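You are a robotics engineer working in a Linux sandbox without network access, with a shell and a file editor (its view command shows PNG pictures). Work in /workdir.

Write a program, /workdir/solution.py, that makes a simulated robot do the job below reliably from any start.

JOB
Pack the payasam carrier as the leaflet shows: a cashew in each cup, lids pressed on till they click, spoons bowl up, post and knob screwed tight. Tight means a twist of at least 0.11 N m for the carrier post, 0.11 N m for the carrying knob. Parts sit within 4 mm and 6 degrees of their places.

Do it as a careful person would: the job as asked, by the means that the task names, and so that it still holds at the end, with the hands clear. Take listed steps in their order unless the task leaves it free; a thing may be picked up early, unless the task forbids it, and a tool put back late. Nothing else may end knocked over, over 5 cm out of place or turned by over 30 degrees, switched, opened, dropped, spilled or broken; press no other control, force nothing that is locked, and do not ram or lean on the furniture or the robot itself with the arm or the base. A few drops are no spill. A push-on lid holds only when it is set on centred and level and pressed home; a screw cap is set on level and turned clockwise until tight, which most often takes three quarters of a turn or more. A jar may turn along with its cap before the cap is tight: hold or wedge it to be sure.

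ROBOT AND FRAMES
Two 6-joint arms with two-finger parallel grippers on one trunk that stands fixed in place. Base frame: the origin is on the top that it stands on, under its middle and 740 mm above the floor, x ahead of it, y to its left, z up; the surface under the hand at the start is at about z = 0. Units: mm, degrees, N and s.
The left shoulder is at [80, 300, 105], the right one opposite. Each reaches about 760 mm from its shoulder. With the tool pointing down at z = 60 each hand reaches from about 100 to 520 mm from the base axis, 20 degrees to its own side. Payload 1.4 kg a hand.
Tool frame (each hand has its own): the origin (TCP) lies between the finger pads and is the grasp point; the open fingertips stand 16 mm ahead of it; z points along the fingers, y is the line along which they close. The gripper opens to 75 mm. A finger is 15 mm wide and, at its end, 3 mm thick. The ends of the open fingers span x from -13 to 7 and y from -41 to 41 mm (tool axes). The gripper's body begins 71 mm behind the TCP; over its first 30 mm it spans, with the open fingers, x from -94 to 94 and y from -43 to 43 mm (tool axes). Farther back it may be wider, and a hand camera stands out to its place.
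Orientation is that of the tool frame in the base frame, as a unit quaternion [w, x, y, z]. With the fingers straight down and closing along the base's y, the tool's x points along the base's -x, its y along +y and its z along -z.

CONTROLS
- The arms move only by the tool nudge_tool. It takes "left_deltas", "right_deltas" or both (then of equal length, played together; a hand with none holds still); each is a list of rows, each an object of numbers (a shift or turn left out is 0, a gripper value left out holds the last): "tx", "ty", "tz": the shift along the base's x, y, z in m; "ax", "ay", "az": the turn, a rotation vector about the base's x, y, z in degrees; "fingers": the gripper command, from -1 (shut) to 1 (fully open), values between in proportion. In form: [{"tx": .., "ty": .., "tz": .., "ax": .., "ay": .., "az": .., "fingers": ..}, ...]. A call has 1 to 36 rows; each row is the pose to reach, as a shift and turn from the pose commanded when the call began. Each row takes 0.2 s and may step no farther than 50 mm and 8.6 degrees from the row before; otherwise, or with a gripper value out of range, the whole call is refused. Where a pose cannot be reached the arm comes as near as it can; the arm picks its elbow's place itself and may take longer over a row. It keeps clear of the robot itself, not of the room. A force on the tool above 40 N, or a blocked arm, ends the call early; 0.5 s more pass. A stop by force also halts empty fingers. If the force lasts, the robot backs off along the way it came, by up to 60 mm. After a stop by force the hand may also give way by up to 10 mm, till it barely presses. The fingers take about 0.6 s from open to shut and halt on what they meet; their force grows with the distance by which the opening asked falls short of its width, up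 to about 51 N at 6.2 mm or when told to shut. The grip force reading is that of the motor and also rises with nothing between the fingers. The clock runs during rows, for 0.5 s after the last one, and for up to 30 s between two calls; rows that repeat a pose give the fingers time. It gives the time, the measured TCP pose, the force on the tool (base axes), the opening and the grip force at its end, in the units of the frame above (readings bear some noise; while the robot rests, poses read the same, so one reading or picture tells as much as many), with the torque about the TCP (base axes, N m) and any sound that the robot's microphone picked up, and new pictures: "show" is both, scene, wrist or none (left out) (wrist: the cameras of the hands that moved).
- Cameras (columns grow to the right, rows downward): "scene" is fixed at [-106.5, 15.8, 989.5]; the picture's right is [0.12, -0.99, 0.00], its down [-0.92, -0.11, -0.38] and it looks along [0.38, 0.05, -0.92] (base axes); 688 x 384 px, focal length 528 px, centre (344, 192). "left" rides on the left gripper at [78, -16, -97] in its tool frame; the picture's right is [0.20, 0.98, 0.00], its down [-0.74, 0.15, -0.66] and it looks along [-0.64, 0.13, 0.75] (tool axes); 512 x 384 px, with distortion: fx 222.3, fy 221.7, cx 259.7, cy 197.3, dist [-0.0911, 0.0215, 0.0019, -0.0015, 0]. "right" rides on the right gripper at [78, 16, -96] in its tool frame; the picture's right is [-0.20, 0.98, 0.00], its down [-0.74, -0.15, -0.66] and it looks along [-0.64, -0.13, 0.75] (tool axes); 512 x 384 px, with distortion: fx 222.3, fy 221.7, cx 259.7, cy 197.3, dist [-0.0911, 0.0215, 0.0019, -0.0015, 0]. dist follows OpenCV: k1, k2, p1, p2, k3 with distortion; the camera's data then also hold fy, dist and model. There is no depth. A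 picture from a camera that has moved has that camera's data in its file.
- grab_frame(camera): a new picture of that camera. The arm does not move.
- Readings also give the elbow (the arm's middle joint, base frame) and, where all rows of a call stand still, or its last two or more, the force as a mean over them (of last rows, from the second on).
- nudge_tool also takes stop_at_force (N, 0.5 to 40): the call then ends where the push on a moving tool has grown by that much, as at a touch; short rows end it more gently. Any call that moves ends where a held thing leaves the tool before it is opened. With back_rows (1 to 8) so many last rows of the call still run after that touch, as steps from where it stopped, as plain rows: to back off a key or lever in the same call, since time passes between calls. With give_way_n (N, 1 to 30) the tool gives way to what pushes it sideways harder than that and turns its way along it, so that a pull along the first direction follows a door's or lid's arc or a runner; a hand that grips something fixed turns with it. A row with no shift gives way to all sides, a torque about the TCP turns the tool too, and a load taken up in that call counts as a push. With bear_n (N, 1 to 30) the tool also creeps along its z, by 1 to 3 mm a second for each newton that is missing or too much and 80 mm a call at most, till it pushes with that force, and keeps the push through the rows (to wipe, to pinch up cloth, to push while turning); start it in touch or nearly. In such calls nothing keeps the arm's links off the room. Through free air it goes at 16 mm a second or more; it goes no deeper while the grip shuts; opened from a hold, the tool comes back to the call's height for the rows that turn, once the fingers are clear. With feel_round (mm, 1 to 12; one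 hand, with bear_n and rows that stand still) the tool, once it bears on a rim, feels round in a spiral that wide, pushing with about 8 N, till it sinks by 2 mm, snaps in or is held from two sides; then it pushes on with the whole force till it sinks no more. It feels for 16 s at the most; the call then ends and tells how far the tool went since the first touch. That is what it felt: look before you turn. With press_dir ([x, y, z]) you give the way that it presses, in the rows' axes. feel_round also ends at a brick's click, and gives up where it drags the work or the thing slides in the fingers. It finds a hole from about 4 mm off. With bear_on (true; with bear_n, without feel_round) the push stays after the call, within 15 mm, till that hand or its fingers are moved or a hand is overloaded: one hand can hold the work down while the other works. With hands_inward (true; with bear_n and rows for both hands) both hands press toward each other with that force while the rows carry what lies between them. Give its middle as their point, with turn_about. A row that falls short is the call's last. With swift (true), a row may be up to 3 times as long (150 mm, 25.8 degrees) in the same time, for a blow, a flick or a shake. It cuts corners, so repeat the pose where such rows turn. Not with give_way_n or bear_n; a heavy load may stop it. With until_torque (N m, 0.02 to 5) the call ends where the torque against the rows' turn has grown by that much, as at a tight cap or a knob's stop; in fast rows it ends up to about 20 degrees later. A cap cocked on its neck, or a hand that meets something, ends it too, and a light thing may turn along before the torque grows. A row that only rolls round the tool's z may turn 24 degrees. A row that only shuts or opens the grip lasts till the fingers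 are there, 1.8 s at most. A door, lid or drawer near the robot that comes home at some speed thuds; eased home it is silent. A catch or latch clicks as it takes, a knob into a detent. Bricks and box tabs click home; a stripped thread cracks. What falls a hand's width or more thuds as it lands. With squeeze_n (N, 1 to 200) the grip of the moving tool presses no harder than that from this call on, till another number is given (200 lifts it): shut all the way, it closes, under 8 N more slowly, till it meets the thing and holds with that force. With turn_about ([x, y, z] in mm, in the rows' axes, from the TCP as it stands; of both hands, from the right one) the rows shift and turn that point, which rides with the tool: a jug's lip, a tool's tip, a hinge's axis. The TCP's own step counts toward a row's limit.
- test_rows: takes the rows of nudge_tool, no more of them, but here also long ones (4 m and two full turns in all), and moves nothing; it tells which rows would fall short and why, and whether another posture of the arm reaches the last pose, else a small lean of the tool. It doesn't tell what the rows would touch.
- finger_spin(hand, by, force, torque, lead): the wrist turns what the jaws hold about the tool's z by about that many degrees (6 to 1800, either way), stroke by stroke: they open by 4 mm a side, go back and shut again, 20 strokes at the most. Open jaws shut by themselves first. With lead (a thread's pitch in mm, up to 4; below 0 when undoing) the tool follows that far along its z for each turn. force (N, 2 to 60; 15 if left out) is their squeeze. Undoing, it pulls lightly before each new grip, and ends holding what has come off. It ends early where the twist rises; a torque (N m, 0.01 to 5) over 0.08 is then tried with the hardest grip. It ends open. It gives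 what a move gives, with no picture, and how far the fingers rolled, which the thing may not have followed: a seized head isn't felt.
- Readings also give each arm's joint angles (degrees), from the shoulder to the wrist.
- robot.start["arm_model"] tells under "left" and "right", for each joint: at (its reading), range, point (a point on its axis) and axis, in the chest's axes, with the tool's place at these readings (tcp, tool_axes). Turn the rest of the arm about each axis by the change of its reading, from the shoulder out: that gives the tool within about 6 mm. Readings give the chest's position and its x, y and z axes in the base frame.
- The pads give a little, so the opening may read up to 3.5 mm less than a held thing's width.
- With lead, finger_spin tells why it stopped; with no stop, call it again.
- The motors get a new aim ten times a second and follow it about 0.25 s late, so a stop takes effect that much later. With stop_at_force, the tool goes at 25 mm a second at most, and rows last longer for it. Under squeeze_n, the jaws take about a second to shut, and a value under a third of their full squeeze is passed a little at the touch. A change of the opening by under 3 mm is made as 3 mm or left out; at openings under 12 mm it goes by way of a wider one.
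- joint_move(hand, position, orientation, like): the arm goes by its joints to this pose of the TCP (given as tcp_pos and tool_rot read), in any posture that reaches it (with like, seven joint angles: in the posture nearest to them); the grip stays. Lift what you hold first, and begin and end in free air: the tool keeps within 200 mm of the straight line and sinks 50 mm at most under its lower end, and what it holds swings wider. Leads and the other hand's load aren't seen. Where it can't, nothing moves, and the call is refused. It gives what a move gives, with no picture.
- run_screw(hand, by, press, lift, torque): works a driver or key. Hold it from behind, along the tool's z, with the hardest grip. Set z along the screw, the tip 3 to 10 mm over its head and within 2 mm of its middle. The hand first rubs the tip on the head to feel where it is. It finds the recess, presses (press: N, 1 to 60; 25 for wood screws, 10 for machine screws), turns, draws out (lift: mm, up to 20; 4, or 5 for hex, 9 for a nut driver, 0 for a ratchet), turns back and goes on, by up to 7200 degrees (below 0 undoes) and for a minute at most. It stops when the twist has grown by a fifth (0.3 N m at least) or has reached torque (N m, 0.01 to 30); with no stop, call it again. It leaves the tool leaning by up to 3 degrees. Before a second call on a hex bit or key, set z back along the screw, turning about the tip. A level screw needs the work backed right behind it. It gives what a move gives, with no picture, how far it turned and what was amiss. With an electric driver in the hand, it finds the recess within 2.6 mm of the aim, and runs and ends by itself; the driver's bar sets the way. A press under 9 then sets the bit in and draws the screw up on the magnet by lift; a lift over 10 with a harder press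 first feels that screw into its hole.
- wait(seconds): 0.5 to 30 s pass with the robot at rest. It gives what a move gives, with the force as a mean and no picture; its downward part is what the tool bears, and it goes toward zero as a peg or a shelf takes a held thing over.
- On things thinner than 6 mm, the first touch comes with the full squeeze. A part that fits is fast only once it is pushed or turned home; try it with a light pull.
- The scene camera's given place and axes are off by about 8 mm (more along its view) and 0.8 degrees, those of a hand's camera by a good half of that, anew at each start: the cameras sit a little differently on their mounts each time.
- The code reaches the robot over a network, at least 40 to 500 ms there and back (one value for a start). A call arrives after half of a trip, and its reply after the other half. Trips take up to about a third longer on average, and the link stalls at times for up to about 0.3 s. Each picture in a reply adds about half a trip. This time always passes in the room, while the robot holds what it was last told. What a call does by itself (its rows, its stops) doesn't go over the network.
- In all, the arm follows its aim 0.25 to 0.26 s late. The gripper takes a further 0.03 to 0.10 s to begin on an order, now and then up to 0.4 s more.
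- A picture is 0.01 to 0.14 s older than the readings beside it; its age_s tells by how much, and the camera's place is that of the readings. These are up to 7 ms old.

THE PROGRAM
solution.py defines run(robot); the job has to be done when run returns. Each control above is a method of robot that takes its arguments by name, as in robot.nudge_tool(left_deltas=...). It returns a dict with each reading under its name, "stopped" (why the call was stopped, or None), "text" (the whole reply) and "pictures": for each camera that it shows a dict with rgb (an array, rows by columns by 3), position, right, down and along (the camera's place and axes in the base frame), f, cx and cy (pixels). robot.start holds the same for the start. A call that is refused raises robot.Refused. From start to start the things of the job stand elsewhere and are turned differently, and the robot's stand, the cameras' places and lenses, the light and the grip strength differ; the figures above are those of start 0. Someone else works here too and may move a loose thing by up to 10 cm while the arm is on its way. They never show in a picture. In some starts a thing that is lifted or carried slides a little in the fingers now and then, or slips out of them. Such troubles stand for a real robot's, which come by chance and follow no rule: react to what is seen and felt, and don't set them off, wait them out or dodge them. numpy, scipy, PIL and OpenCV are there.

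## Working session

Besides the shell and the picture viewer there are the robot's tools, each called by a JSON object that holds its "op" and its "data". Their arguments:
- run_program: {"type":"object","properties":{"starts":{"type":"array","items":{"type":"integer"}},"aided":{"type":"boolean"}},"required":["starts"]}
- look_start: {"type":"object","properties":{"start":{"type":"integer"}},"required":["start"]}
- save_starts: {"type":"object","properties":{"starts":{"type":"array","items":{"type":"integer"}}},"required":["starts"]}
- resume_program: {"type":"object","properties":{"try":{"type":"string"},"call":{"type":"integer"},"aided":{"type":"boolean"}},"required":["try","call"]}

Start 0 reads:
time: 0.0
left_tcp_pos: [395.7, 295.6, 121.3]
left_tool_rot: [-0.004, 0.0, 1.0, -0.003]
left_ft_force: [-1.1, -0.8, 0.1]
left_ft_torque: [-0.02, 0.0, -0.01]
left_grip_width: 74.9
left_finger_force: 0.1
left_joint angles: [0.5, 24.7, 0.0, 75.4, 80.4, 89.6, 0.5]
left_elbow: [190.0, 299.0, 344.9]
right_tcp_pos: [397.0, -295.4, 124.2]
right_tool_rot: [-0.008, 0.0, 1.0, 0.003]
right_ft_force: [-0.4, 0.2, 0.0]
right_ft_torque: [0.02, 0.01, -0.03]
right_grip_width: 74.9
right_finger_force: 0.0
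right_joint angles: [0.5, 25.5, 0.0, 73.7, 81.7, 89.6, 0.5]
right_elbow: [192.9, -298.9, 343.0]
chest position: [-0.0, 0.0, 105.0]
chest axes: [[1.0, 0.0, 0.0], [0.0, 1.0, 0.0], [0.0, 0.0, 1.0]]
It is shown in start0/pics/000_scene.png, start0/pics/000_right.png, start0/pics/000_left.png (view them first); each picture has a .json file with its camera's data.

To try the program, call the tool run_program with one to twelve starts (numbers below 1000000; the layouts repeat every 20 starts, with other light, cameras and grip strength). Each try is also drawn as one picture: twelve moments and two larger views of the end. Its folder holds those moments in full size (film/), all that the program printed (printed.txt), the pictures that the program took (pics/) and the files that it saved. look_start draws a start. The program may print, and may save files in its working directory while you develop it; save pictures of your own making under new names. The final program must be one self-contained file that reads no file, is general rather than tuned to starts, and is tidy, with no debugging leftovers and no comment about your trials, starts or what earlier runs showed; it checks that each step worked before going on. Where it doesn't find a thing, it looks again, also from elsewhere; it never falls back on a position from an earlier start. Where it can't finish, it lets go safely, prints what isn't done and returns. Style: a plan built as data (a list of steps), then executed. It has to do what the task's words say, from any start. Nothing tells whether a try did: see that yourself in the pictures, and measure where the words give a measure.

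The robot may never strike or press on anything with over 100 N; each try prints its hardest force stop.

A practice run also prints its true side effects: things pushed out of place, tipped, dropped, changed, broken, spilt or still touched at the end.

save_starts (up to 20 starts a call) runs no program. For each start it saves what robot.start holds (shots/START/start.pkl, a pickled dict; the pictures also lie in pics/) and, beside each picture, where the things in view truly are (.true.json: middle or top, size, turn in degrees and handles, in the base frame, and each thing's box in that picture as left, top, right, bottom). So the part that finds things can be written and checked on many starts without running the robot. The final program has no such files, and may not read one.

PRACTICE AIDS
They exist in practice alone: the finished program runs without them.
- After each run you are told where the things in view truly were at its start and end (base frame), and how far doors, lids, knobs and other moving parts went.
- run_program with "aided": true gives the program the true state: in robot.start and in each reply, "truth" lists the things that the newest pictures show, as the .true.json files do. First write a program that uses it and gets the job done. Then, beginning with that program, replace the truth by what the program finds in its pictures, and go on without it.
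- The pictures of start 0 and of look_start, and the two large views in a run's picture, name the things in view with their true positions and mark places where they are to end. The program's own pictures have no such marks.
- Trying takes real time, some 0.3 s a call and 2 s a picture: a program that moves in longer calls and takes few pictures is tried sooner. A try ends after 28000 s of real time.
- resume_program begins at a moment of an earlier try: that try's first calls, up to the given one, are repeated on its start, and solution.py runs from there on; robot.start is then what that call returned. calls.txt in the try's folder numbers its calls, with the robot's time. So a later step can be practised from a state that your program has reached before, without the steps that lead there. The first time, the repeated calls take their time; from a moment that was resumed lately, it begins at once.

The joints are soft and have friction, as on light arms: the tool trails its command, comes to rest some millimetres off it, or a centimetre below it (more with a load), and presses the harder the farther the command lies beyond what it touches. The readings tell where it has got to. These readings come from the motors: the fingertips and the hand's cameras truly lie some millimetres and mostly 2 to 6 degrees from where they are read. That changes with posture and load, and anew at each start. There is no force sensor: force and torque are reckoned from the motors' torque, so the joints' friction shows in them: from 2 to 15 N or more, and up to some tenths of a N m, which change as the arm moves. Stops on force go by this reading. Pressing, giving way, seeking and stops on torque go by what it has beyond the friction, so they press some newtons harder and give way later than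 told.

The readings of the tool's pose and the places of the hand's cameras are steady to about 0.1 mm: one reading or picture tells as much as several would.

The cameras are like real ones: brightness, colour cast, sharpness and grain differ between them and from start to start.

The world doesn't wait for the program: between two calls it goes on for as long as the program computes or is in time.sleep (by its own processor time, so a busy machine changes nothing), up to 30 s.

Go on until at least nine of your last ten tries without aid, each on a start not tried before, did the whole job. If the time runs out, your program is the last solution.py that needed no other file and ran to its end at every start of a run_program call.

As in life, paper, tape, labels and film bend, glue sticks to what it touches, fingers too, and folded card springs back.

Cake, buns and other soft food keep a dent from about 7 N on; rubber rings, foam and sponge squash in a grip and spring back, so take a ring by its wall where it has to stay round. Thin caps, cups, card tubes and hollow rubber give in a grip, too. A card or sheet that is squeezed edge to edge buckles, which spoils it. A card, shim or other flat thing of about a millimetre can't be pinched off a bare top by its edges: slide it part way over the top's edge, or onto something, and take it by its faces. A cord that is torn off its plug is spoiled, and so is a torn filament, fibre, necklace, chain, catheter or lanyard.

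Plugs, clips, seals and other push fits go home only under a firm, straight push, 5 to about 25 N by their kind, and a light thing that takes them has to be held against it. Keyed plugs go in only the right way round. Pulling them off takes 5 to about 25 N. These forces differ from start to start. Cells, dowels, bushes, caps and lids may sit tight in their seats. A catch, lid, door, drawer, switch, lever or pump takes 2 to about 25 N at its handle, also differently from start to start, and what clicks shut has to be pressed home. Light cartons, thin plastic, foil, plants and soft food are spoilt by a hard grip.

```bash
cd /workdir; ls -laR . | head -50; cat start0/pics/*.json; nproc; free -g; python3 -V; pip list 2>/dev/null
```

```text
.:
total 16
drwxr-xr-x  4 agent agent 4096 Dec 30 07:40 .
drwxr-xr-x 22 root  root  4096 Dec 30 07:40 ..
drwxr-xr-x  2 agent agent 4096 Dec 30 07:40 pics
drwxr-xr-x  3 agent agent 4096 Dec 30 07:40 start0

./pics:
total 8
drwxr-xr-x 2 agent agent 4096 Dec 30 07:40 .
drwxr-xr-x 4 agent agent 4096 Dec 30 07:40 ..

./start0:
total 12
drwxr-xr-x 3 agent agent 4096 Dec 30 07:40 .
drwxr-xr-x 4 agent agent 4096 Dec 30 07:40 ..
drwxr-xr-x 2 agent agent 4096 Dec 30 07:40 pics

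./start0/pics:
total 924
drwxr-xr-x 2 agent agent   4096 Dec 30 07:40 .
drwxr-xr-x 3 agent agent   4096 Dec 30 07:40 ..
-rw-r--r-- 1 agent agent    275 Jan  1  1970 000_left.json
-rw-r--r-- 1 agent agent 252868 Jan  1  1970 000_left.png
-rw-r--r-- 1 agent agent    275 Jan  1  1970 000_right.json
-rw-r--r-- 1 agent agent 263430 Jan  1  1970 000_right.png
-rw-r--r-- 1 agent agent    193 Jan  1  1970 000_scene.json
-rw-r--r-- 1 agent agent 403005 Jan  1  1970 000_scene.png
{"position": [318.5, 279.8, 220.2], "right": [-0.2018, 0.9794, -0.0057], "down": [0.7446, 0.1573, 0.6487], "along": [0.6363, 0.1267, -0.7611], "f": 222.3, "cx": 259.7, "cy": 197.3, "fy": 221.7, "dist": [-0.0911, 0.0215, 0.0019, -0.0015, 0], "model": "radial", "age_s": 0.106}{"position": [319.7, -279.7, 221.9], "right": [0.2046, 0.9788, 0.0037], "down": [0.7478, -0.1589, 0.6446], "along": [0.6316, -0.1291, -0.7644], "f": 222.3, "cx": 259.7, "cy": 197.3, "fy": 221.7, "dist": [-0.0911, 0.0215, 0.0019, -0.0015, 0], "model": "radial", "age_s": 0.12}{"position": [-106.5, 15.8, 989.5], "right": [0.1177, -0.993, 0.0], "down": [-0.9168, -0.1087, -0.3843], "along": [0.3817, 0.0452, -0.9232], "f": 527.5, "cx": 344.0, "cy": 192.0, "age_s": 0.11}2
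               total        used        free      shared  buff/cache   available
Mem:               3           0           3           0           0           3
Swap:              0           0           0
Python 3.13.15
```

View /workdir/start0/pics/000_scene.png

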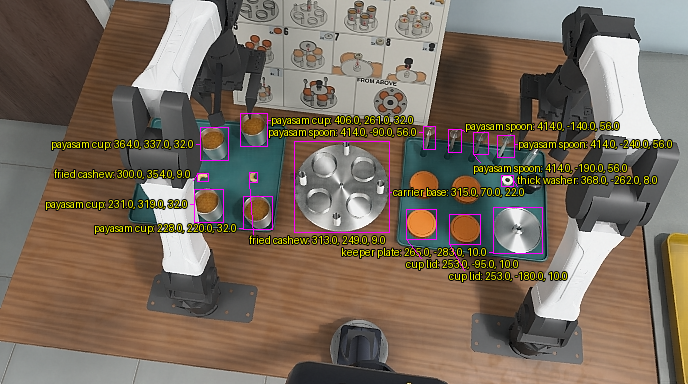

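View /workdir/start0/pics/000_right.png

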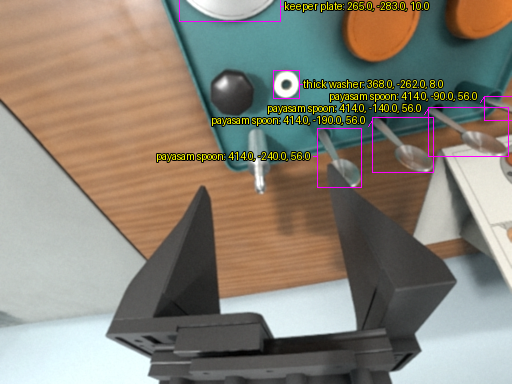

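View /workdir/start0/pics/000_left.png

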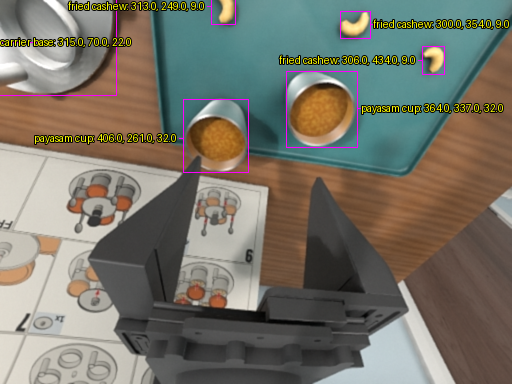

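{"op": "save_starts", "data": {"starts": [0,1,2,3,4,5,6,7,8,9,10,11,12,13,14,15,16,17,18,19]}}

```text
shots/0: start.pkl, pics/000_scene.true.json, pics/000_right.true.json, pics/000_left.true.json
shots/1: start.pkl, pics/000_scene.true.json, pics/000_right.true.json, pics/000_left.true.json
shots/2: start.pkl, pics/000_scene.true.json, pics/000_right.true.json, pics/000_left.true.json
shots/3: start.pkl, pics/000_scene.true.json, pics/000_right.true.json, pics/000_left.true.json
shots/4: start.pkl, pics/000_scene.true.json, pics/000_right.true.json, pics/000_left.true.json
shots/5: start.pkl, pics/000_scene.true.json, pics/000_right.true.json, pics/000_left.true.json
shots/6: start.pkl, pics/000_scene.true.json, pics/000_right.true.json, pics/000_left.true.json
shots/7: start.pkl, pics/000_scene.true.json, pics/000_right.true.json, pics/000_left.true.json
shots/8: start.pkl, pics/000_scene.true.json, pics/000_right.true.json, pics/000_left.true.json
shots/9: start.pkl, pics/000_scene.true.json, pics/000_right.true.json, pics/000_left.true.json
shots/10: start.pkl, pics/000_scene.true.json, pics/000_right.true.json, pics/000_left.true.json
shots/11: start.pkl, pics/000_scene.true.json, pics/000_right.true.json, pics/000_left.true.json
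shots/12: start.pkl, pics/000_scene.true.json, pics/000_right.true.json, pics/000_left.true.json
shots/13: start.pkl, pics/000_scene.true.json, pics/000_right.true.json, pics/000_left.true.json
shots/14: start.pkl, pics/000_scene.true.json, pics/000_right.true.json, pics/000_left.true.json
shots/15: start.pkl, pics/000_scene.true.json, pics/000_right.true.json, pics/000_left.true.json
shots/16: start.pkl, pics/000_scene.true.json, pics/000_right.true.json, pics/000_left.true.json
shots/17: start.pkl, pics/000_scene.true.json, pics/000_right.true.json, pics/000_left.true.json
shots/18: start.pkl, pics/000_scene.true.json, pics/000_right.true.json, pics/000_left.true.json
shots/19: start.pkl, pics/000_scene.true.json, pics/000_right.true.json, pics/000_left.true.json
```

{"op": "look_start", "data": {"start": 1}}

```text
time: 0.0
left_tcp_pos: [395.8, 295.3, 121.5]
left_tool_rot: [-0.004, -0.001, 1.0, -0.004]
left_ft_force: [-0.2, 0.0, 0.1]
left_ft_torque: [0.0, 0.02, 0.02]
left_grip_width: 75.0
left_finger_force: 0.0
left_joint angles: [0.5, 24.7, 0.0, 75.3, 80.5, 89.5, 0.5]
left_elbow: [189.9, 299.0, 344.9]
right_tcp_pos: [397.2, -295.8, 124.5]
right_tool_rot: [-0.007, 0.001, 1.0, 0.003]
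right_ft_force: [0.0, -0.7, 0.4]
right_ft_torque: [-0.01, 0.01, -0.03]
right_grip_width: 75.0
right_finger_force: 0.1
right_joint angles: [0.4, 25.4, 0.0, 73.6, 81.8, 89.7, 0.5]
right_elbow: [193.0, -298.9, 342.9]
chest position: [-0.0, 0.1, 105.1]
chest axes: [[1.0, 0.0, 0.0], [0.0, 1.0, 0.0], [0.0, 0.0, 1.0]]
pictures: runs/002_start1/pics/000_scene.png, runs/002_start1/pics/000_right.png, runs/002_start1/pics/000_left.png
```

```bash
cd /workdir; python3 - <<'E'
import json,pickle
for c in ['scene','left','right']:
    d=json.load(open(f'shots/0/pics/000_{c}.true.json'))
    print(c, type(d))
    for t in (d if isinstance(d,list) else d.items()): print('  ',t)
s=pickle.load(open('shots/0/start.pkl','rb'))
for k,v in s.items():
    if k=='pictures':
        for c,p in v.items(): print(c,{a:(b if a!='rgb' else b.shape) for a,b in p.items()})
    else: print(k,v)
E
python3 -c "import numpy,scipy,cv2,PIL;print(numpy.__version__,scipy.__version__,cv2.__version__,PIL.__version__)"; python3 -c "import matplotlib"; ls shots/0/pics; which gcc g++
```

```text
scene <class 'dict'>
   ('time_s', 0.0)
   ('things', [{'name': 'carrier base', 'centre': [315.0, 70.0, 22.0], 'size': [192.0, 192.0, 43.0], 'yaw': -90.0, 'tilt': 0, 'foot_top_z': [0.0, 43.0], 'box': [294, 141, 389, 232]}, {'name': 'payasam cup', 'centre': [228.0, 220.0, 32.0], 'size': [52.0, 52.0, 55.0], 'yaw': -132.0, 'tilt': 0, 'foot_top_z': [4.0, 59.0], 'box': [243, 196, 272, 229]}, {'name': 'payasam spoon', 'centre': [414.0, -90.0, 56.0], 'size': [21.0, 4.0, 104.0], 'yaw': -90.0, 'tilt': 4, 'foot_top_z': [4.0, 107.0], 'box': [423, 126, 435, 149]}, {'name': 'payasam cup', 'centre': [231.0, 319.0, 32.0], 'size': [52.0, 52.0, 55.0], 'yaw': 126.0, 'tilt': 0, 'foot_top_z': [4.0, 59.0], 'box': [194, 189, 223, 222]}, {'name':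 'fried cashew', 'centre': [300.0, 354.0, 9.0], 'size': [25.0, 17.0, 9.0], 'yaw': -56.0, 'tilt': 0, 'foot_top_z': [4.0, 13.0], 'box': [197, 173, 208, 181]}, {'name': 'payasam spoon', 'centre': [414.0, -140.0, 56.0], 'size': [21.0, 4.0, 104.0], 'yaw': -90.0, 'tilt': 4, 'foot_top_z': [4.0, 107.0], 'box': [448, 129, 461, 152]}, {'name': 'payasam cup', 'centre': [406.0, 261.0, 32.0], 'size': [52.0, 52.0, 55.0], 'yaw': -168.0, 'tilt': 0, 'foot_top_z': [4.0, 59.0], 'box': [240, 113, 267, 146]}, {'name': 'fried cashew', 'centre': [306.0, 434.0, 9.0], 'size': [25.0, 17.0, 9.0], 'yaw': 56.0, 'tilt': 0, 'foot_top_z': [4.0, 13.0]}, {'name': 'payasam spoon', 'centre': [414.0, -190.0, 56.0], 'size': [21.0, 4.0, 104.0], 'yaw': -90.0, 'tilt': 4, 'foot_top_z': [4.0, 107.0], 'box': [473, 132, 488, 154]}, {'name': 'payasam cup', 'centre': [364.0, 337.0, 32.0], 'size': [52.0, 52.0, 55.0], 'yaw': 93.0, 'tilt': 0, 'foot_top_z': [4.0, 59.0], 'box': [200, 127, 228, 160]}, {'name': 'fried cashew', 'centre': [313.0, 249.0, 9.0], 'size': [25.0, 17.0, 9.0], 'yaw': 26.0, 'tilt': 0, 'foot_top_z': [4.0, 13.0], 'box': [249, 172, 257, 182]}, {'name': 'payasam spoon', 'centre': [414.0, -240.0, 56.0], 'size': [21.0, 4.0, 104.0], 'yaw': -90.0, 'tilt': 4, 'foot_top_z': [4.0, 107.0], 'box': [497, 135, 514, 157]}, {'name': 'keeper plate', 'centre': [265.0, -283.0, 10.0], 'size': [94.0, 94.0, 12.0], 'yaw': 90.0, 'tilt': 0, 'foot_top_z': [4.0, 16.0], 'box': [493, 207, 542, 253]}, {'name': 'thick washer', 'centre': [368.0, -262.0, 8.0], 'size': [22.0, 22.0, 8.0], 'yaw': -164.0, 'tilt': 0, 'foot_top_z': [4.0, 12.0], 'box': [501, 175, 513, 186]}, {'name': 'cup lid', 'centre': [253.0, -95.0, 10.0], 'size': [59.0, 59.0, 12.0], 'yaw': 90.0, 'tilt': 0, 'foot_top_z': [4.0, 17.0], 'box': [406, 209, 436, 239]}, {'name':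 'cup lid', 'centre': [253.0, -180.0, 10.0], 'size': [59.0, 59.0, 12.0], 'yaw': 90.0, 'tilt': 0, 'foot_top_z': [4.0, 17.0], 'box': [449, 214, 480, 244]}])
left <class 'dict'>
   ('time_s', 0.0)
   ('things', [{'name': 'carrier base', 'centre': [315.0, 70.0, 22.0], 'size': [192.0, 192.0, 43.0], 'yaw': -90.0, 'tilt': 0, 'foot_top_z': [0.0, 43.0], 'box': [-13, -5, 116, 95]}, {'name': 'payasam cup', 'centre': [228.0, 220.0, 32.0], 'size': [52.0, 52.0, 55.0], 'yaw': -132.0, 'tilt': 0, 'foot_top_z': [4.0, 59.0]}, {'name': 'payasam spoon', 'centre': [414.0, -90.0, 56.0], 'size': [21.0, 4.0, 104.0], 'yaw': -90.0, 'tilt': 4, 'foot_top_z': [4.0, 107.0]}, {'name': 'payasam cup', 'centre': [231.0, 319.0, 32.0], 'size': [52.0, 52.0, 55.0], 'yaw': 126.0, 'tilt': 0, 'foot_top_z': [4.0, 59.0]}, {'name': 'fried cashew', 'centre': [300.0, 354.0, 9.0], 'size': [25.0, 17.0, 9.0], 'yaw': -56.0, 'tilt': 0, 'foot_top_z': [4.0, 13.0], 'box': [340, 11, 370, 38]}, {'name': 'payasam spoon', 'centre': [414.0, -140.0, 56.0], 'size': [21.0, 4.0, 104.0], 'yaw': -90.0, 'tilt': 4, 'foot_top_z': [4.0, 107.0]}, {'name': 'payasam cup', 'centre': [406.0, 261.0, 32.0], 'size': [52.0, 52.0, 55.0], 'yaw': -168.0, 'tilt': 0, 'foot_top_z': [4.0, 59.0], 'box': [183, 99, 248, 172]}, {'name': 'fried cashew', 'centre': [306.0, 434.0, 9.0], 'size': [25.0, 17.0, 9.0], 'yaw': 56.0, 'tilt': 0, 'foot_top_z': [4.0, 13.0], 'box': [422, 46, 444, 74]}, {'name': 'payasam spoon', 'centre': [414.0, -190.0, 56.0], 'size': [21.0, 4.0, 104.0], 'yaw': -90.0, 'tilt': 4, 'foot_top_z': [4.0, 107.0]}, {'name': 'payasam cup', 'centre': [364.0, 337.0, 32.0], 'size': [52.0, 52.0, 55.0], 'yaw': 93.0, 'tilt': 0, 'foot_top_z': [4.0, 59.0], 'box': [286, 71, 357, 147]}, {'name': 'fried cashew', 'centre': [313.0, 249.0, 9.0], 'size': [25.0, 17.0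, 9.0], 'yaw': 26.0, 'tilt': 0, 'foot_top_z': [4.0, 13.0], 'box': [211, -8, 235, 24]}, {'name': 'payasam spoon', 'centre': [414.0, -240.0, 56.0], 'size': [21.0, 4.0, 104.0], 'yaw': -90.0, 'tilt': 4, 'foot_top_z': [4.0, 107.0]}, {'name': 'keeper plate', 'centre': [265.0, -283.0, 10.0], 'size': [94.0, 94.0, 12.0], 'yaw': 90.0, 'tilt': 0, 'foot_top_z': [4.0, 16.0]}, {'name': 'thick washer', 'centre': [368.0, -262.0, 8.0], 'size': [22.0, 22.0, 8.0], 'yaw': -164.0, 'tilt': 0, 'foot_top_z': [4.0, 12.0]}, {'name': 'cup lid', 'centre': [253.0, -95.0, 10.0], 'size': [59.0, 59.0, 12.0], 'yaw': 90.0, 'tilt': 0, 'foot_top_z': [4.0, 17.0]}, {'name': 'cup lid', 'centre': [253.0, -180.0, 10.0], 'size': [59.0, 59.0, 12.0], 'yaw': 90.0, 'tilt': 0, 'foot_top_z': [4.0, 17.0]}])
right <class 'dict'>
   ('time_s', 0.0)
   ('things', [{'name': 'carrier base', 'centre': [315.0, 70.0, 22.0], 'size': [192.0, 192.0, 43.0], 'yaw': -90.0, 'tilt': 0, 'foot_top_z': [0.0, 43.0]}, {'name': 'payasam cup', 'centre': [228.0, 220.0, 32.0], 'size': [52.0, 52.0, 55.0], 'yaw': -132.0, 'tilt': 0, 'foot_top_z': [4.0, 59.0]}, {'name': 'payasam spoon', 'centre': [414.0, -90.0, 56.0], 'size': [21.0, 4.0, 104.0], 'yaw': -90.0, 'tilt': 4, 'foot_top_z': [4.0, 107.0], 'box': [484, 96, 527, 120]}, {'name': 'payasam cup', 'centre': [231.0, 319.0, 32.0], 'size': [52.0, 52.0, 55.0], 'yaw': 126.0, 'tilt': 0, 'foot_top_z': [4.0, 59.0]}, {'name': 'fried cashew', 'centre': [300.0, 354.0, 9.0], 'size': [25.0, 17.0, 9.0], 'yaw': -56.0, 'tilt': 0, 'foot_top_z': [4.0, 13.0]}, {'name': 'payasam spoon', 'centre': [414.0, -140.0, 56.0], 'size': [21.0, 4.0, 104.0], 'yaw': -90.0, 'tilt': 4, 'foot_top_z': [4.0, 107.0], 'box': [428, 107, 508, 156]}, {'name': 'payasam cup', 'centre': [406.0, 261.0, 32.0], 'size': [52.0, 52.0, 55.0], 'yaw':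 -168.0, 'tilt': 0, 'foot_top_z': [4.0, 59.0]}, {'name': 'fried cashew', 'centre': [306.0, 434.0, 9.0], 'size': [25.0, 17.0, 9.0], 'yaw': 56.0, 'tilt': 0, 'foot_top_z': [4.0, 13.0]}, {'name': 'payasam spoon', 'centre': [414.0, -190.0, 56.0], 'size': [21.0, 4.0, 104.0], 'yaw': -90.0, 'tilt': 4, 'foot_top_z': [4.0, 107.0], 'box': [372, 117, 433, 172]}, {'name': 'payasam cup', 'centre': [364.0, 337.0, 32.0], 'size': [52.0, 52.0, 55.0], 'yaw': 93.0, 'tilt': 0, 'foot_top_z': [4.0, 59.0]}, {'name': 'fried cashew', 'centre': [313.0, 249.0, 9.0], 'size': [25.0, 17.0, 9.0], 'yaw': 26.0, 'tilt': 0, 'foot_top_z': [4.0, 13.0]}, {'name': 'payasam spoon', 'centre': [414.0, -240.0, 56.0], 'size': [21.0, 4.0, 104.0], 'yaw': -90.0, 'tilt': 4, 'foot_top_z': [4.0, 107.0], 'box': [317, 128, 361, 187]}, {'name': 'keeper plate', 'centre': [265.0, -283.0, 10.0], 'size': [94.0, 94.0, 12.0], 'yaw': 90.0, 'tilt': 0, 'foot_top_z': [4.0, 16.0], 'box': [179, -8, 280, 21]}, {'name': 'thick washer', 'centre': [368.0, -262.0, 8.0], 'size': [22.0, 22.0, 8.0], 'yaw': -164.0, 'tilt': 0, 'foot_top_z': [4.0, 12.0], 'box': [273, 70, 299, 98]}, {'name': 'cup lid', 'centre': [253.0, -95.0, 10.0], 'size': [59.0, 59.0, 12.0], 'yaw': 90.0, 'tilt': 0, 'foot_top_z': [4.0, 17.0]}, {'name': 'cup lid', 'centre': [253.0, -180.0, 10.0], 'size': [59.0, 59.0, 12.0], 'yaw': 90.0, 'tilt': 0, 'foot_top_z': [4.0, 17.0]}])
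stopped None
text time: 0.0
left_tcp_pos: [395.7, 295.6, 121.3]
left_tool_rot: [-0.004, 0.0, 1.0, -0.003]
left_ft_force: [-1.1, -0.8, 0.1]
left_ft_torque: [-0.02, 0.0, -0.01]
left_grip_width: 74.9
left_finger_force: 0.1
left_joint angles: [0.5, 24.7, 0.0, 75.4, 80.4, 89.6, 0.5]
left_elbow: [190.0, 299.0, 344.9]
right_tcp_pos: [397.0, -295.4, 124.2]
right_tool_rot: [-0.008, 0.0, 1.0, 0.003]
right_ft_force: [-0.4, 0.2, 0.0]
right_ft_torque: [0.02, 0.01, -0.03]
right_grip_width: 74.9
right_finger_force: 0.0
right_joint angles: [0.5, 25.5, 0.0, 73.7, 81.7, 89.6, 0.5]
right_elbow: [192.9, -298.9, 343.0]
chest position: [-0.0, 0.0, 105.0]
chest axes: [[1.0, 0.0, 0.0], [0.0, 1.0, 0.0], [0.0, 0.0, 1.0]]
time 0.0
left_tcp_pos [395.7, 295.6, 121.3]
left_tool_rot [-0.004, 0.0, 1.0, -0.003]
left_ft_force [-1.1, -0.8, 0.1]
left_ft_torque [-0.02, 0.0, -0.01]
left_grip_width 74.9
left_finger_force 0.1
left_joint angles [0.5, 24.7, 0.0, 75.4, 80.4, 89.6, 0.5]
left_elbow [190.0, 299.0, 344.9]
right_tcp_pos [397.0, -295.4, 124.2]
right_tool_rot [-0.008, 0.0, 1.0, 0.003]
right_ft_force [-0.4, 0.2, 0.0]
right_ft_torque [0.02, 0.01, -0.03]
right_grip_width 74.9
right_finger_force 0.0
right_joint angles [0.5, 25.5, 0.0, 73.7, 81.7, 89.6, 0.5]
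right_elbow [192.9, -298.9, 343.0]
chest position [-0.0, 0.0, 105.0]
chest axes [[1.0, 0.0, 0.0], [0.0, 1.0, 0.0], [0.0, 0.0, 1.0]]
scene {'position': array([-106.5,   15.8,  989.5]), 'right': array([ 0.1177, -0.993 ,  0.    ]), 'down': array([-0.9168, -0.1087, -0.3843]), 'along': array([ 0.3817,  0.0452, -0.9232]), 'f': 527.5, 'cx': 344.0, 'cy': 192.0, 'age_s': 0.11, 'rgb': (384, 688, 3)}
right {'position': array([ 319.7, -279.7,  221.9]), 'right': array([0.2046, 0.9788, 0.0037]), 'down': array([ 0.7478, -0.1589,  0.6446]), 'along': array([ 0.6316, -0.1291, -0.7644]), 'f': 222.3, 'cx': 259.7, 'cy': 197.3, 'fy': 221.7, 'dist': array([-0.0911,  0.0215,  0.0019, -0.0015,  0.    ]), 'model': 'radial', 'age_s': 0.12, 'rgb': (384, 512, 3)}
left {'position': array([318.5, 279.8, 220.2]), 'right': array([-0.2018,  0.9794, -0.0057]), 'down': array([0.7446, 0.1573, 0.6487]), 'along': array([ 0.6363,  0.1267, -0.7611]), 'f': 222.3, 'cx': 259.7, 'cy': 197.3, 'fy': 221.7, 'dist': array([-0.0911,  0.0215,  0.0019, -0.0015,  0.    ]), 'model': 'radial', 'age_s': 0.106, 'rgb': (384, 512, 3)}
arm_model {'left': {'at': [0.5, 24.72, 0.0, 75.38, 80.43, 89.58, 0.5], 'range': [[-148.0, 173.0], [-88.0, 118.0], [0.0, 0.0], [2.0, 175.0], [-88.0, 88.0], [2.0, 178.0], [-118.0, 118.0]], 'point': [[60.0, 300.0, -40.9], [80.0, 299.8, 0.0], [80.0, 299.8, 0.0], [190.4, 298.8, 239.8], [442.1, 296.7, 256.0], [480.9, 296.3, 181.6], [441.1, 296.4, 146.7]], 'axis': [[0.0, 0.0, -1.0], [0.0087, 1.0, 0.0], [0.0, 0.0, 0.0], [0.0087, 1.0, 0.0], [0.0087, 1.0, 0.0], [0.9999, -0.0087, -0.0092], [0.0092, 0.0072, 0.9999]], 'slides': [False, False, False, False, False, False, False], 'tcp': [395.9, 295.5, 16.1], 'tool_axes': [[-1.0, -0.0001, 0.0092], [-0.0001, 1.0, -0.0072], [-0.0092, -0.0072, -0.9999]]}, 'right': {'at':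 [0.52, 25.45, 0.0, 73.71, 81.72, 89.59, 0.54], 'range': [[-148.0, 173.0], [-88.0, 118.0], [0.0, 0.0], [2.0, 175.0], [-88.0, 88.0], [2.0, 178.0], [-118.0, 118.0]], 'point': [[60.0, -300.0, -40.9], [80.0, -299.8, 0.0], [80.0, -299.8, 0.0], [193.5, -298.8, 238.4], [444.9, -296.5, 258.6], [483.2, -296.1, 184.0], [443.2, -296.2, 149.4]], 'axis': [[0.0, 0.0, 1.0], [-0.0091, 1.0, 0.0], [0.0, 0.0, 0.0], [-0.0091, 1.0, 0.0], [-0.0091, 1.0, 0.0], [-0.9998, -0.0091, 0.0153], [-0.0154, 0.0071, -0.9999]], 'slides': [False, False, False, False, False, False, False], 'tcp': [397.2, -295.3, 19.0], 'tool_axes': [[-0.9999, 0.0003, 0.0154], [0.0004, 1.0, 0.0071], [-0.0154, 0.0071, -0.9999]]}}
2.3.5 1.16.1 4.12.0 12.3.0
000_left.json
000_left.png
000_left.true.json
000_right.json
000_right.png
000_right.true.json
000_scene.json
000_scene.png
000_scene.true.jsonTraceback (most recent call last):
  File "<string>", line 1, in <module>
    import matplotlib
ModuleNotFoundError: No module named 'matplotlib'
which: no gcc in (/usr/local/sbin:/usr/local/bin:/usr/sbin:/usr/bin:/sbin:/bin)
which: no g++ in (/usr/local/sbin:/usr/local/bin:/usr/sbin:/usr/bin:/sbin:/bin)
```

View /workdir/runs/002_start1/pics/000_scene.png

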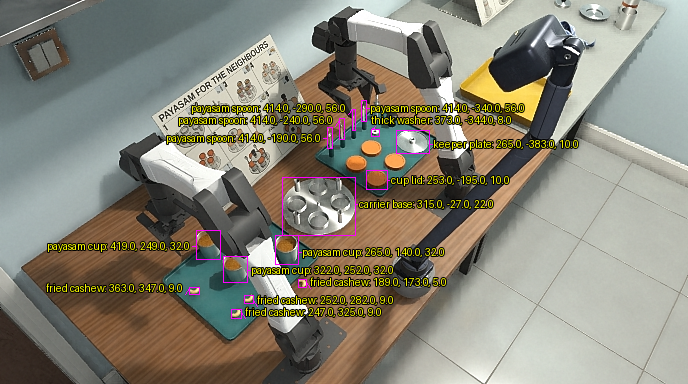

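```bash
cd /workdir; mkdir -p v; python3 - <<'E'
import json,pickle,cv2,numpy as np
ims=[]
for i in range(20):
    s=pickle.load(open(f'shots/{i}/start.pkl','rb'))
    p=s['pictures']['scene']
    print(i,p['position'],p['along'],p['f'],p['rgb'].shape, s['left_tcp_pos'],s['right_tcp_pos'], [ (s['pictures'][c]['f'],s['pictures'][c]['rgb'].shape) for c in ['left','right']], s['arm_model']['left']['point'][0])
    im=p['rgb'][:,:,::-1].copy()
    cv2.putText(im,str(i),(5,25),0,1,(0,0,255),2)
    ims.append(im)
for k in range(4):
    L=ims[k*6:k*6+6]
    while len(L)<6: L.append(np.zeros_like(L[0]))
    cv2.imwrite(f'v/m{k}.png',np.vstack([np.hstack(L[j*2:j*2+2]) for j in range(3)]))
E
```

```text
0 [-106.5   15.8  989.5] [ 0.3817  0.0452 -0.9232] 527.5 (384, 688, 3) [395.7, 295.6, 121.3] [397.0, -295.4, 124.2] [(222.3, (384, 512, 3)), (222.3, (384, 512, 3))] [60.0, 300.0, -40.9]
1 [-304.6  608.8 1065.4] [ 0.4219 -0.4992 -0.7568] 527.5 (384, 688, 3) [395.8, 295.3, 121.5] [397.2, -295.8, 124.5] [(222.3, (384, 512, 3)), (222.3, (384, 512, 3))] [60.0, 300.0, -40.9]
2 [-285.1  589.5 1147.9] [ 0.4332 -0.4401 -0.7865] 527.5 (384, 688, 3) [397.2, 295.8, 126.9] [397.7, -295.8, 124.4] [(222.3, (384, 512, 3)), (222.3, (384, 512, 3))] [60.0, 300.0, -40.9]
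3 [-378.5 -395.   681.4] [ 0.6574  0.453  -0.6022] 527.5 (384, 688, 3) [396.0, 295.6, 120.2] [396.7, -295.9, 124.0] [(222.3, (384, 512, 3)), (222.3, (384, 512, 3))] [60.0, 300.0, -40.9]
4 [-220.6 -691.6 1073.2] [ 0.3524  0.5493 -0.7577] 527.5 (384, 688, 3) [396.5, 295.0, 121.4] [398.2, -295.0, 124.2] [(222.3, (384, 512, 3)), (222.3, (384, 512, 3))] [60.0, 300.0, -40.9]
5 [-200.4 -268.   867.7] [ 0.5219  0.3057 -0.7963] 527.5 (384, 688, 3) [395.7, 295.3, 121.2] [397.5, -295.7, 124.1] [(222.3, (384, 512, 3)), (222.3, (384, 512, 3))] [60.0, 300.0, -40.9]
6 [-204.6  582.3 1164.4] [ 0.3388 -0.4371 -0.8331] 527.5 (384, 688, 3) [396.3, 295.6, 121.2] [397.4, -295.4, 124.0] [(222.3, (384, 512, 3)), (222.3, (384, 512, 3))] [60.0, 300.0, -40.9]
7 [-151.8  578.6 1177.8] [ 0.2879 -0.4401 -0.8506] 527.5 (384, 688, 3) [396.7, 295.7, 121.3] [396.8, -295.4, 124.5] [(222.3, (384, 512, 3)), (222.3, (384, 512, 3))] [60.0, 300.0, -40.9]
8 [-180.5  801.7 1070.1] [ 0.3432 -0.5567 -0.7565] 500.4 (384, 688, 3) [396.1, 295.3, 115.5] [398.0, -295.4, 127.3] [(222.3, (384, 512, 3)), (222.3, (384, 512, 3))] [60.0, 300.0, -40.9]
9 [-343.8  728.5  869.2] [ 0.5493 -0.6376 -0.5402] 527.5 (384, 688, 3) [396.2, 295.9, 126.2] [160.5, -541.4, 124.3] [(222.3, (384, 512, 3)), (222.3, (384, 512, 3))] [60.0, 300.0, -40.9]
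10 [-188.3  612.5 1138.7] [ 0.3249 -0.4659 -0.8231] 527.5 (384, 688, 3) [397.1, 295.2, 121.1] [396.9, -295.5, 124.1] [(222.3, (384, 512, 3)), (222.3, (384, 512, 3))] [60.0, 300.0, -40.9]
11 [-352.4 -544.6 1057.9] [ 0.5259  0.4425 -0.7264] 527.5 (384, 688, 3) [397.4, 295.7, 121.1] [396.7, -296.1, 124.0] [(222.3, (384, 512, 3)), (222.3, (384, 512, 3))] [60.0, 300.0, -40.9]
12 [-53.3  13.5 989.7] [ 0.3466 -0.0078 -0.938 ] 527.5 (384, 688, 3) [396.5, 295.8, 121.3] [398.2, -295.7, 124.6] [(222.3, (384, 512, 3)), (222.3, (384, 512, 3))] [60.0, 300.0, -40.9]
13 [-320.4  618.5 1074.6] [ 0.439  -0.4796 -0.7597] 527.5 (384, 688, 3) [396.1, 295.4, 120.7] [397.5, -295.5, 124.2] [(222.3, (384, 512, 3)), (222.3, (384, 512, 3))] [60.0, 300.0, -40.9]
14 [-97.   -4.8 987.5] [ 0.3515  0.0719 -0.9334] 527.5 (384, 688, 3) [397.4, 295.3, 121.4] [398.5, -295.9, 124.1] [(222.3, (384, 512, 3)), (222.3, (384, 512, 3))] [60.0, 300.0, -40.9]
15 [  56.5 -159.7  993.3] [ 0.1948  0.1881 -0.9626] 393.6 (384, 688, 3) [396.8, 295.6, 121.5] [396.9, -296.0, 124.3] [(222.3, (384, 512, 3)), (222.3, (384, 512, 3))] [60.0, 300.0, -40.9]
16 [-60.2 543.  842.7] [ 0.2753 -0.5659 -0.7772] 364.2 (384, 688, 3) [395.8, 295.2, 121.4] [396.1, -295.2, 124.7] [(222.3, (384, 512, 3)), (222.3, (384, 512, 3))] [60.0, 300.0, -40.9]
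17 [-176.3 -642.9  677.4] [ 0.4201  0.6664 -0.6159] 465.3 (384, 688, 3) [396.4, 295.3, 121.6] [397.0, -295.4, 124.8] [(222.3, (384, 512, 3)), (222.3, (384, 512, 3))] [60.0, 300.0, -40.9]
18 [-230.6  160.8 1341. ] [ 0.3852 -0.0411 -0.9219] 527.5 (384, 688, 3) [397.1, 295.0, 125.2] [396.4, -296.2, 124.4] [(222.3, (384, 512, 3)), (222.3, (384, 512, 3))] [60.0, 300.0, -40.9]
19 [ -58.1  745.1 1016.1] [ 0.2376 -0.6344 -0.7356] 527.5 (384, 688, 3) [392.2, 295.7, 124.2] [392.7, -298.3, 126.6] [(222.3, (384, 512, 3)), (222.3, (384, 512, 3))] [60.0, 300.0, -40.9]
```

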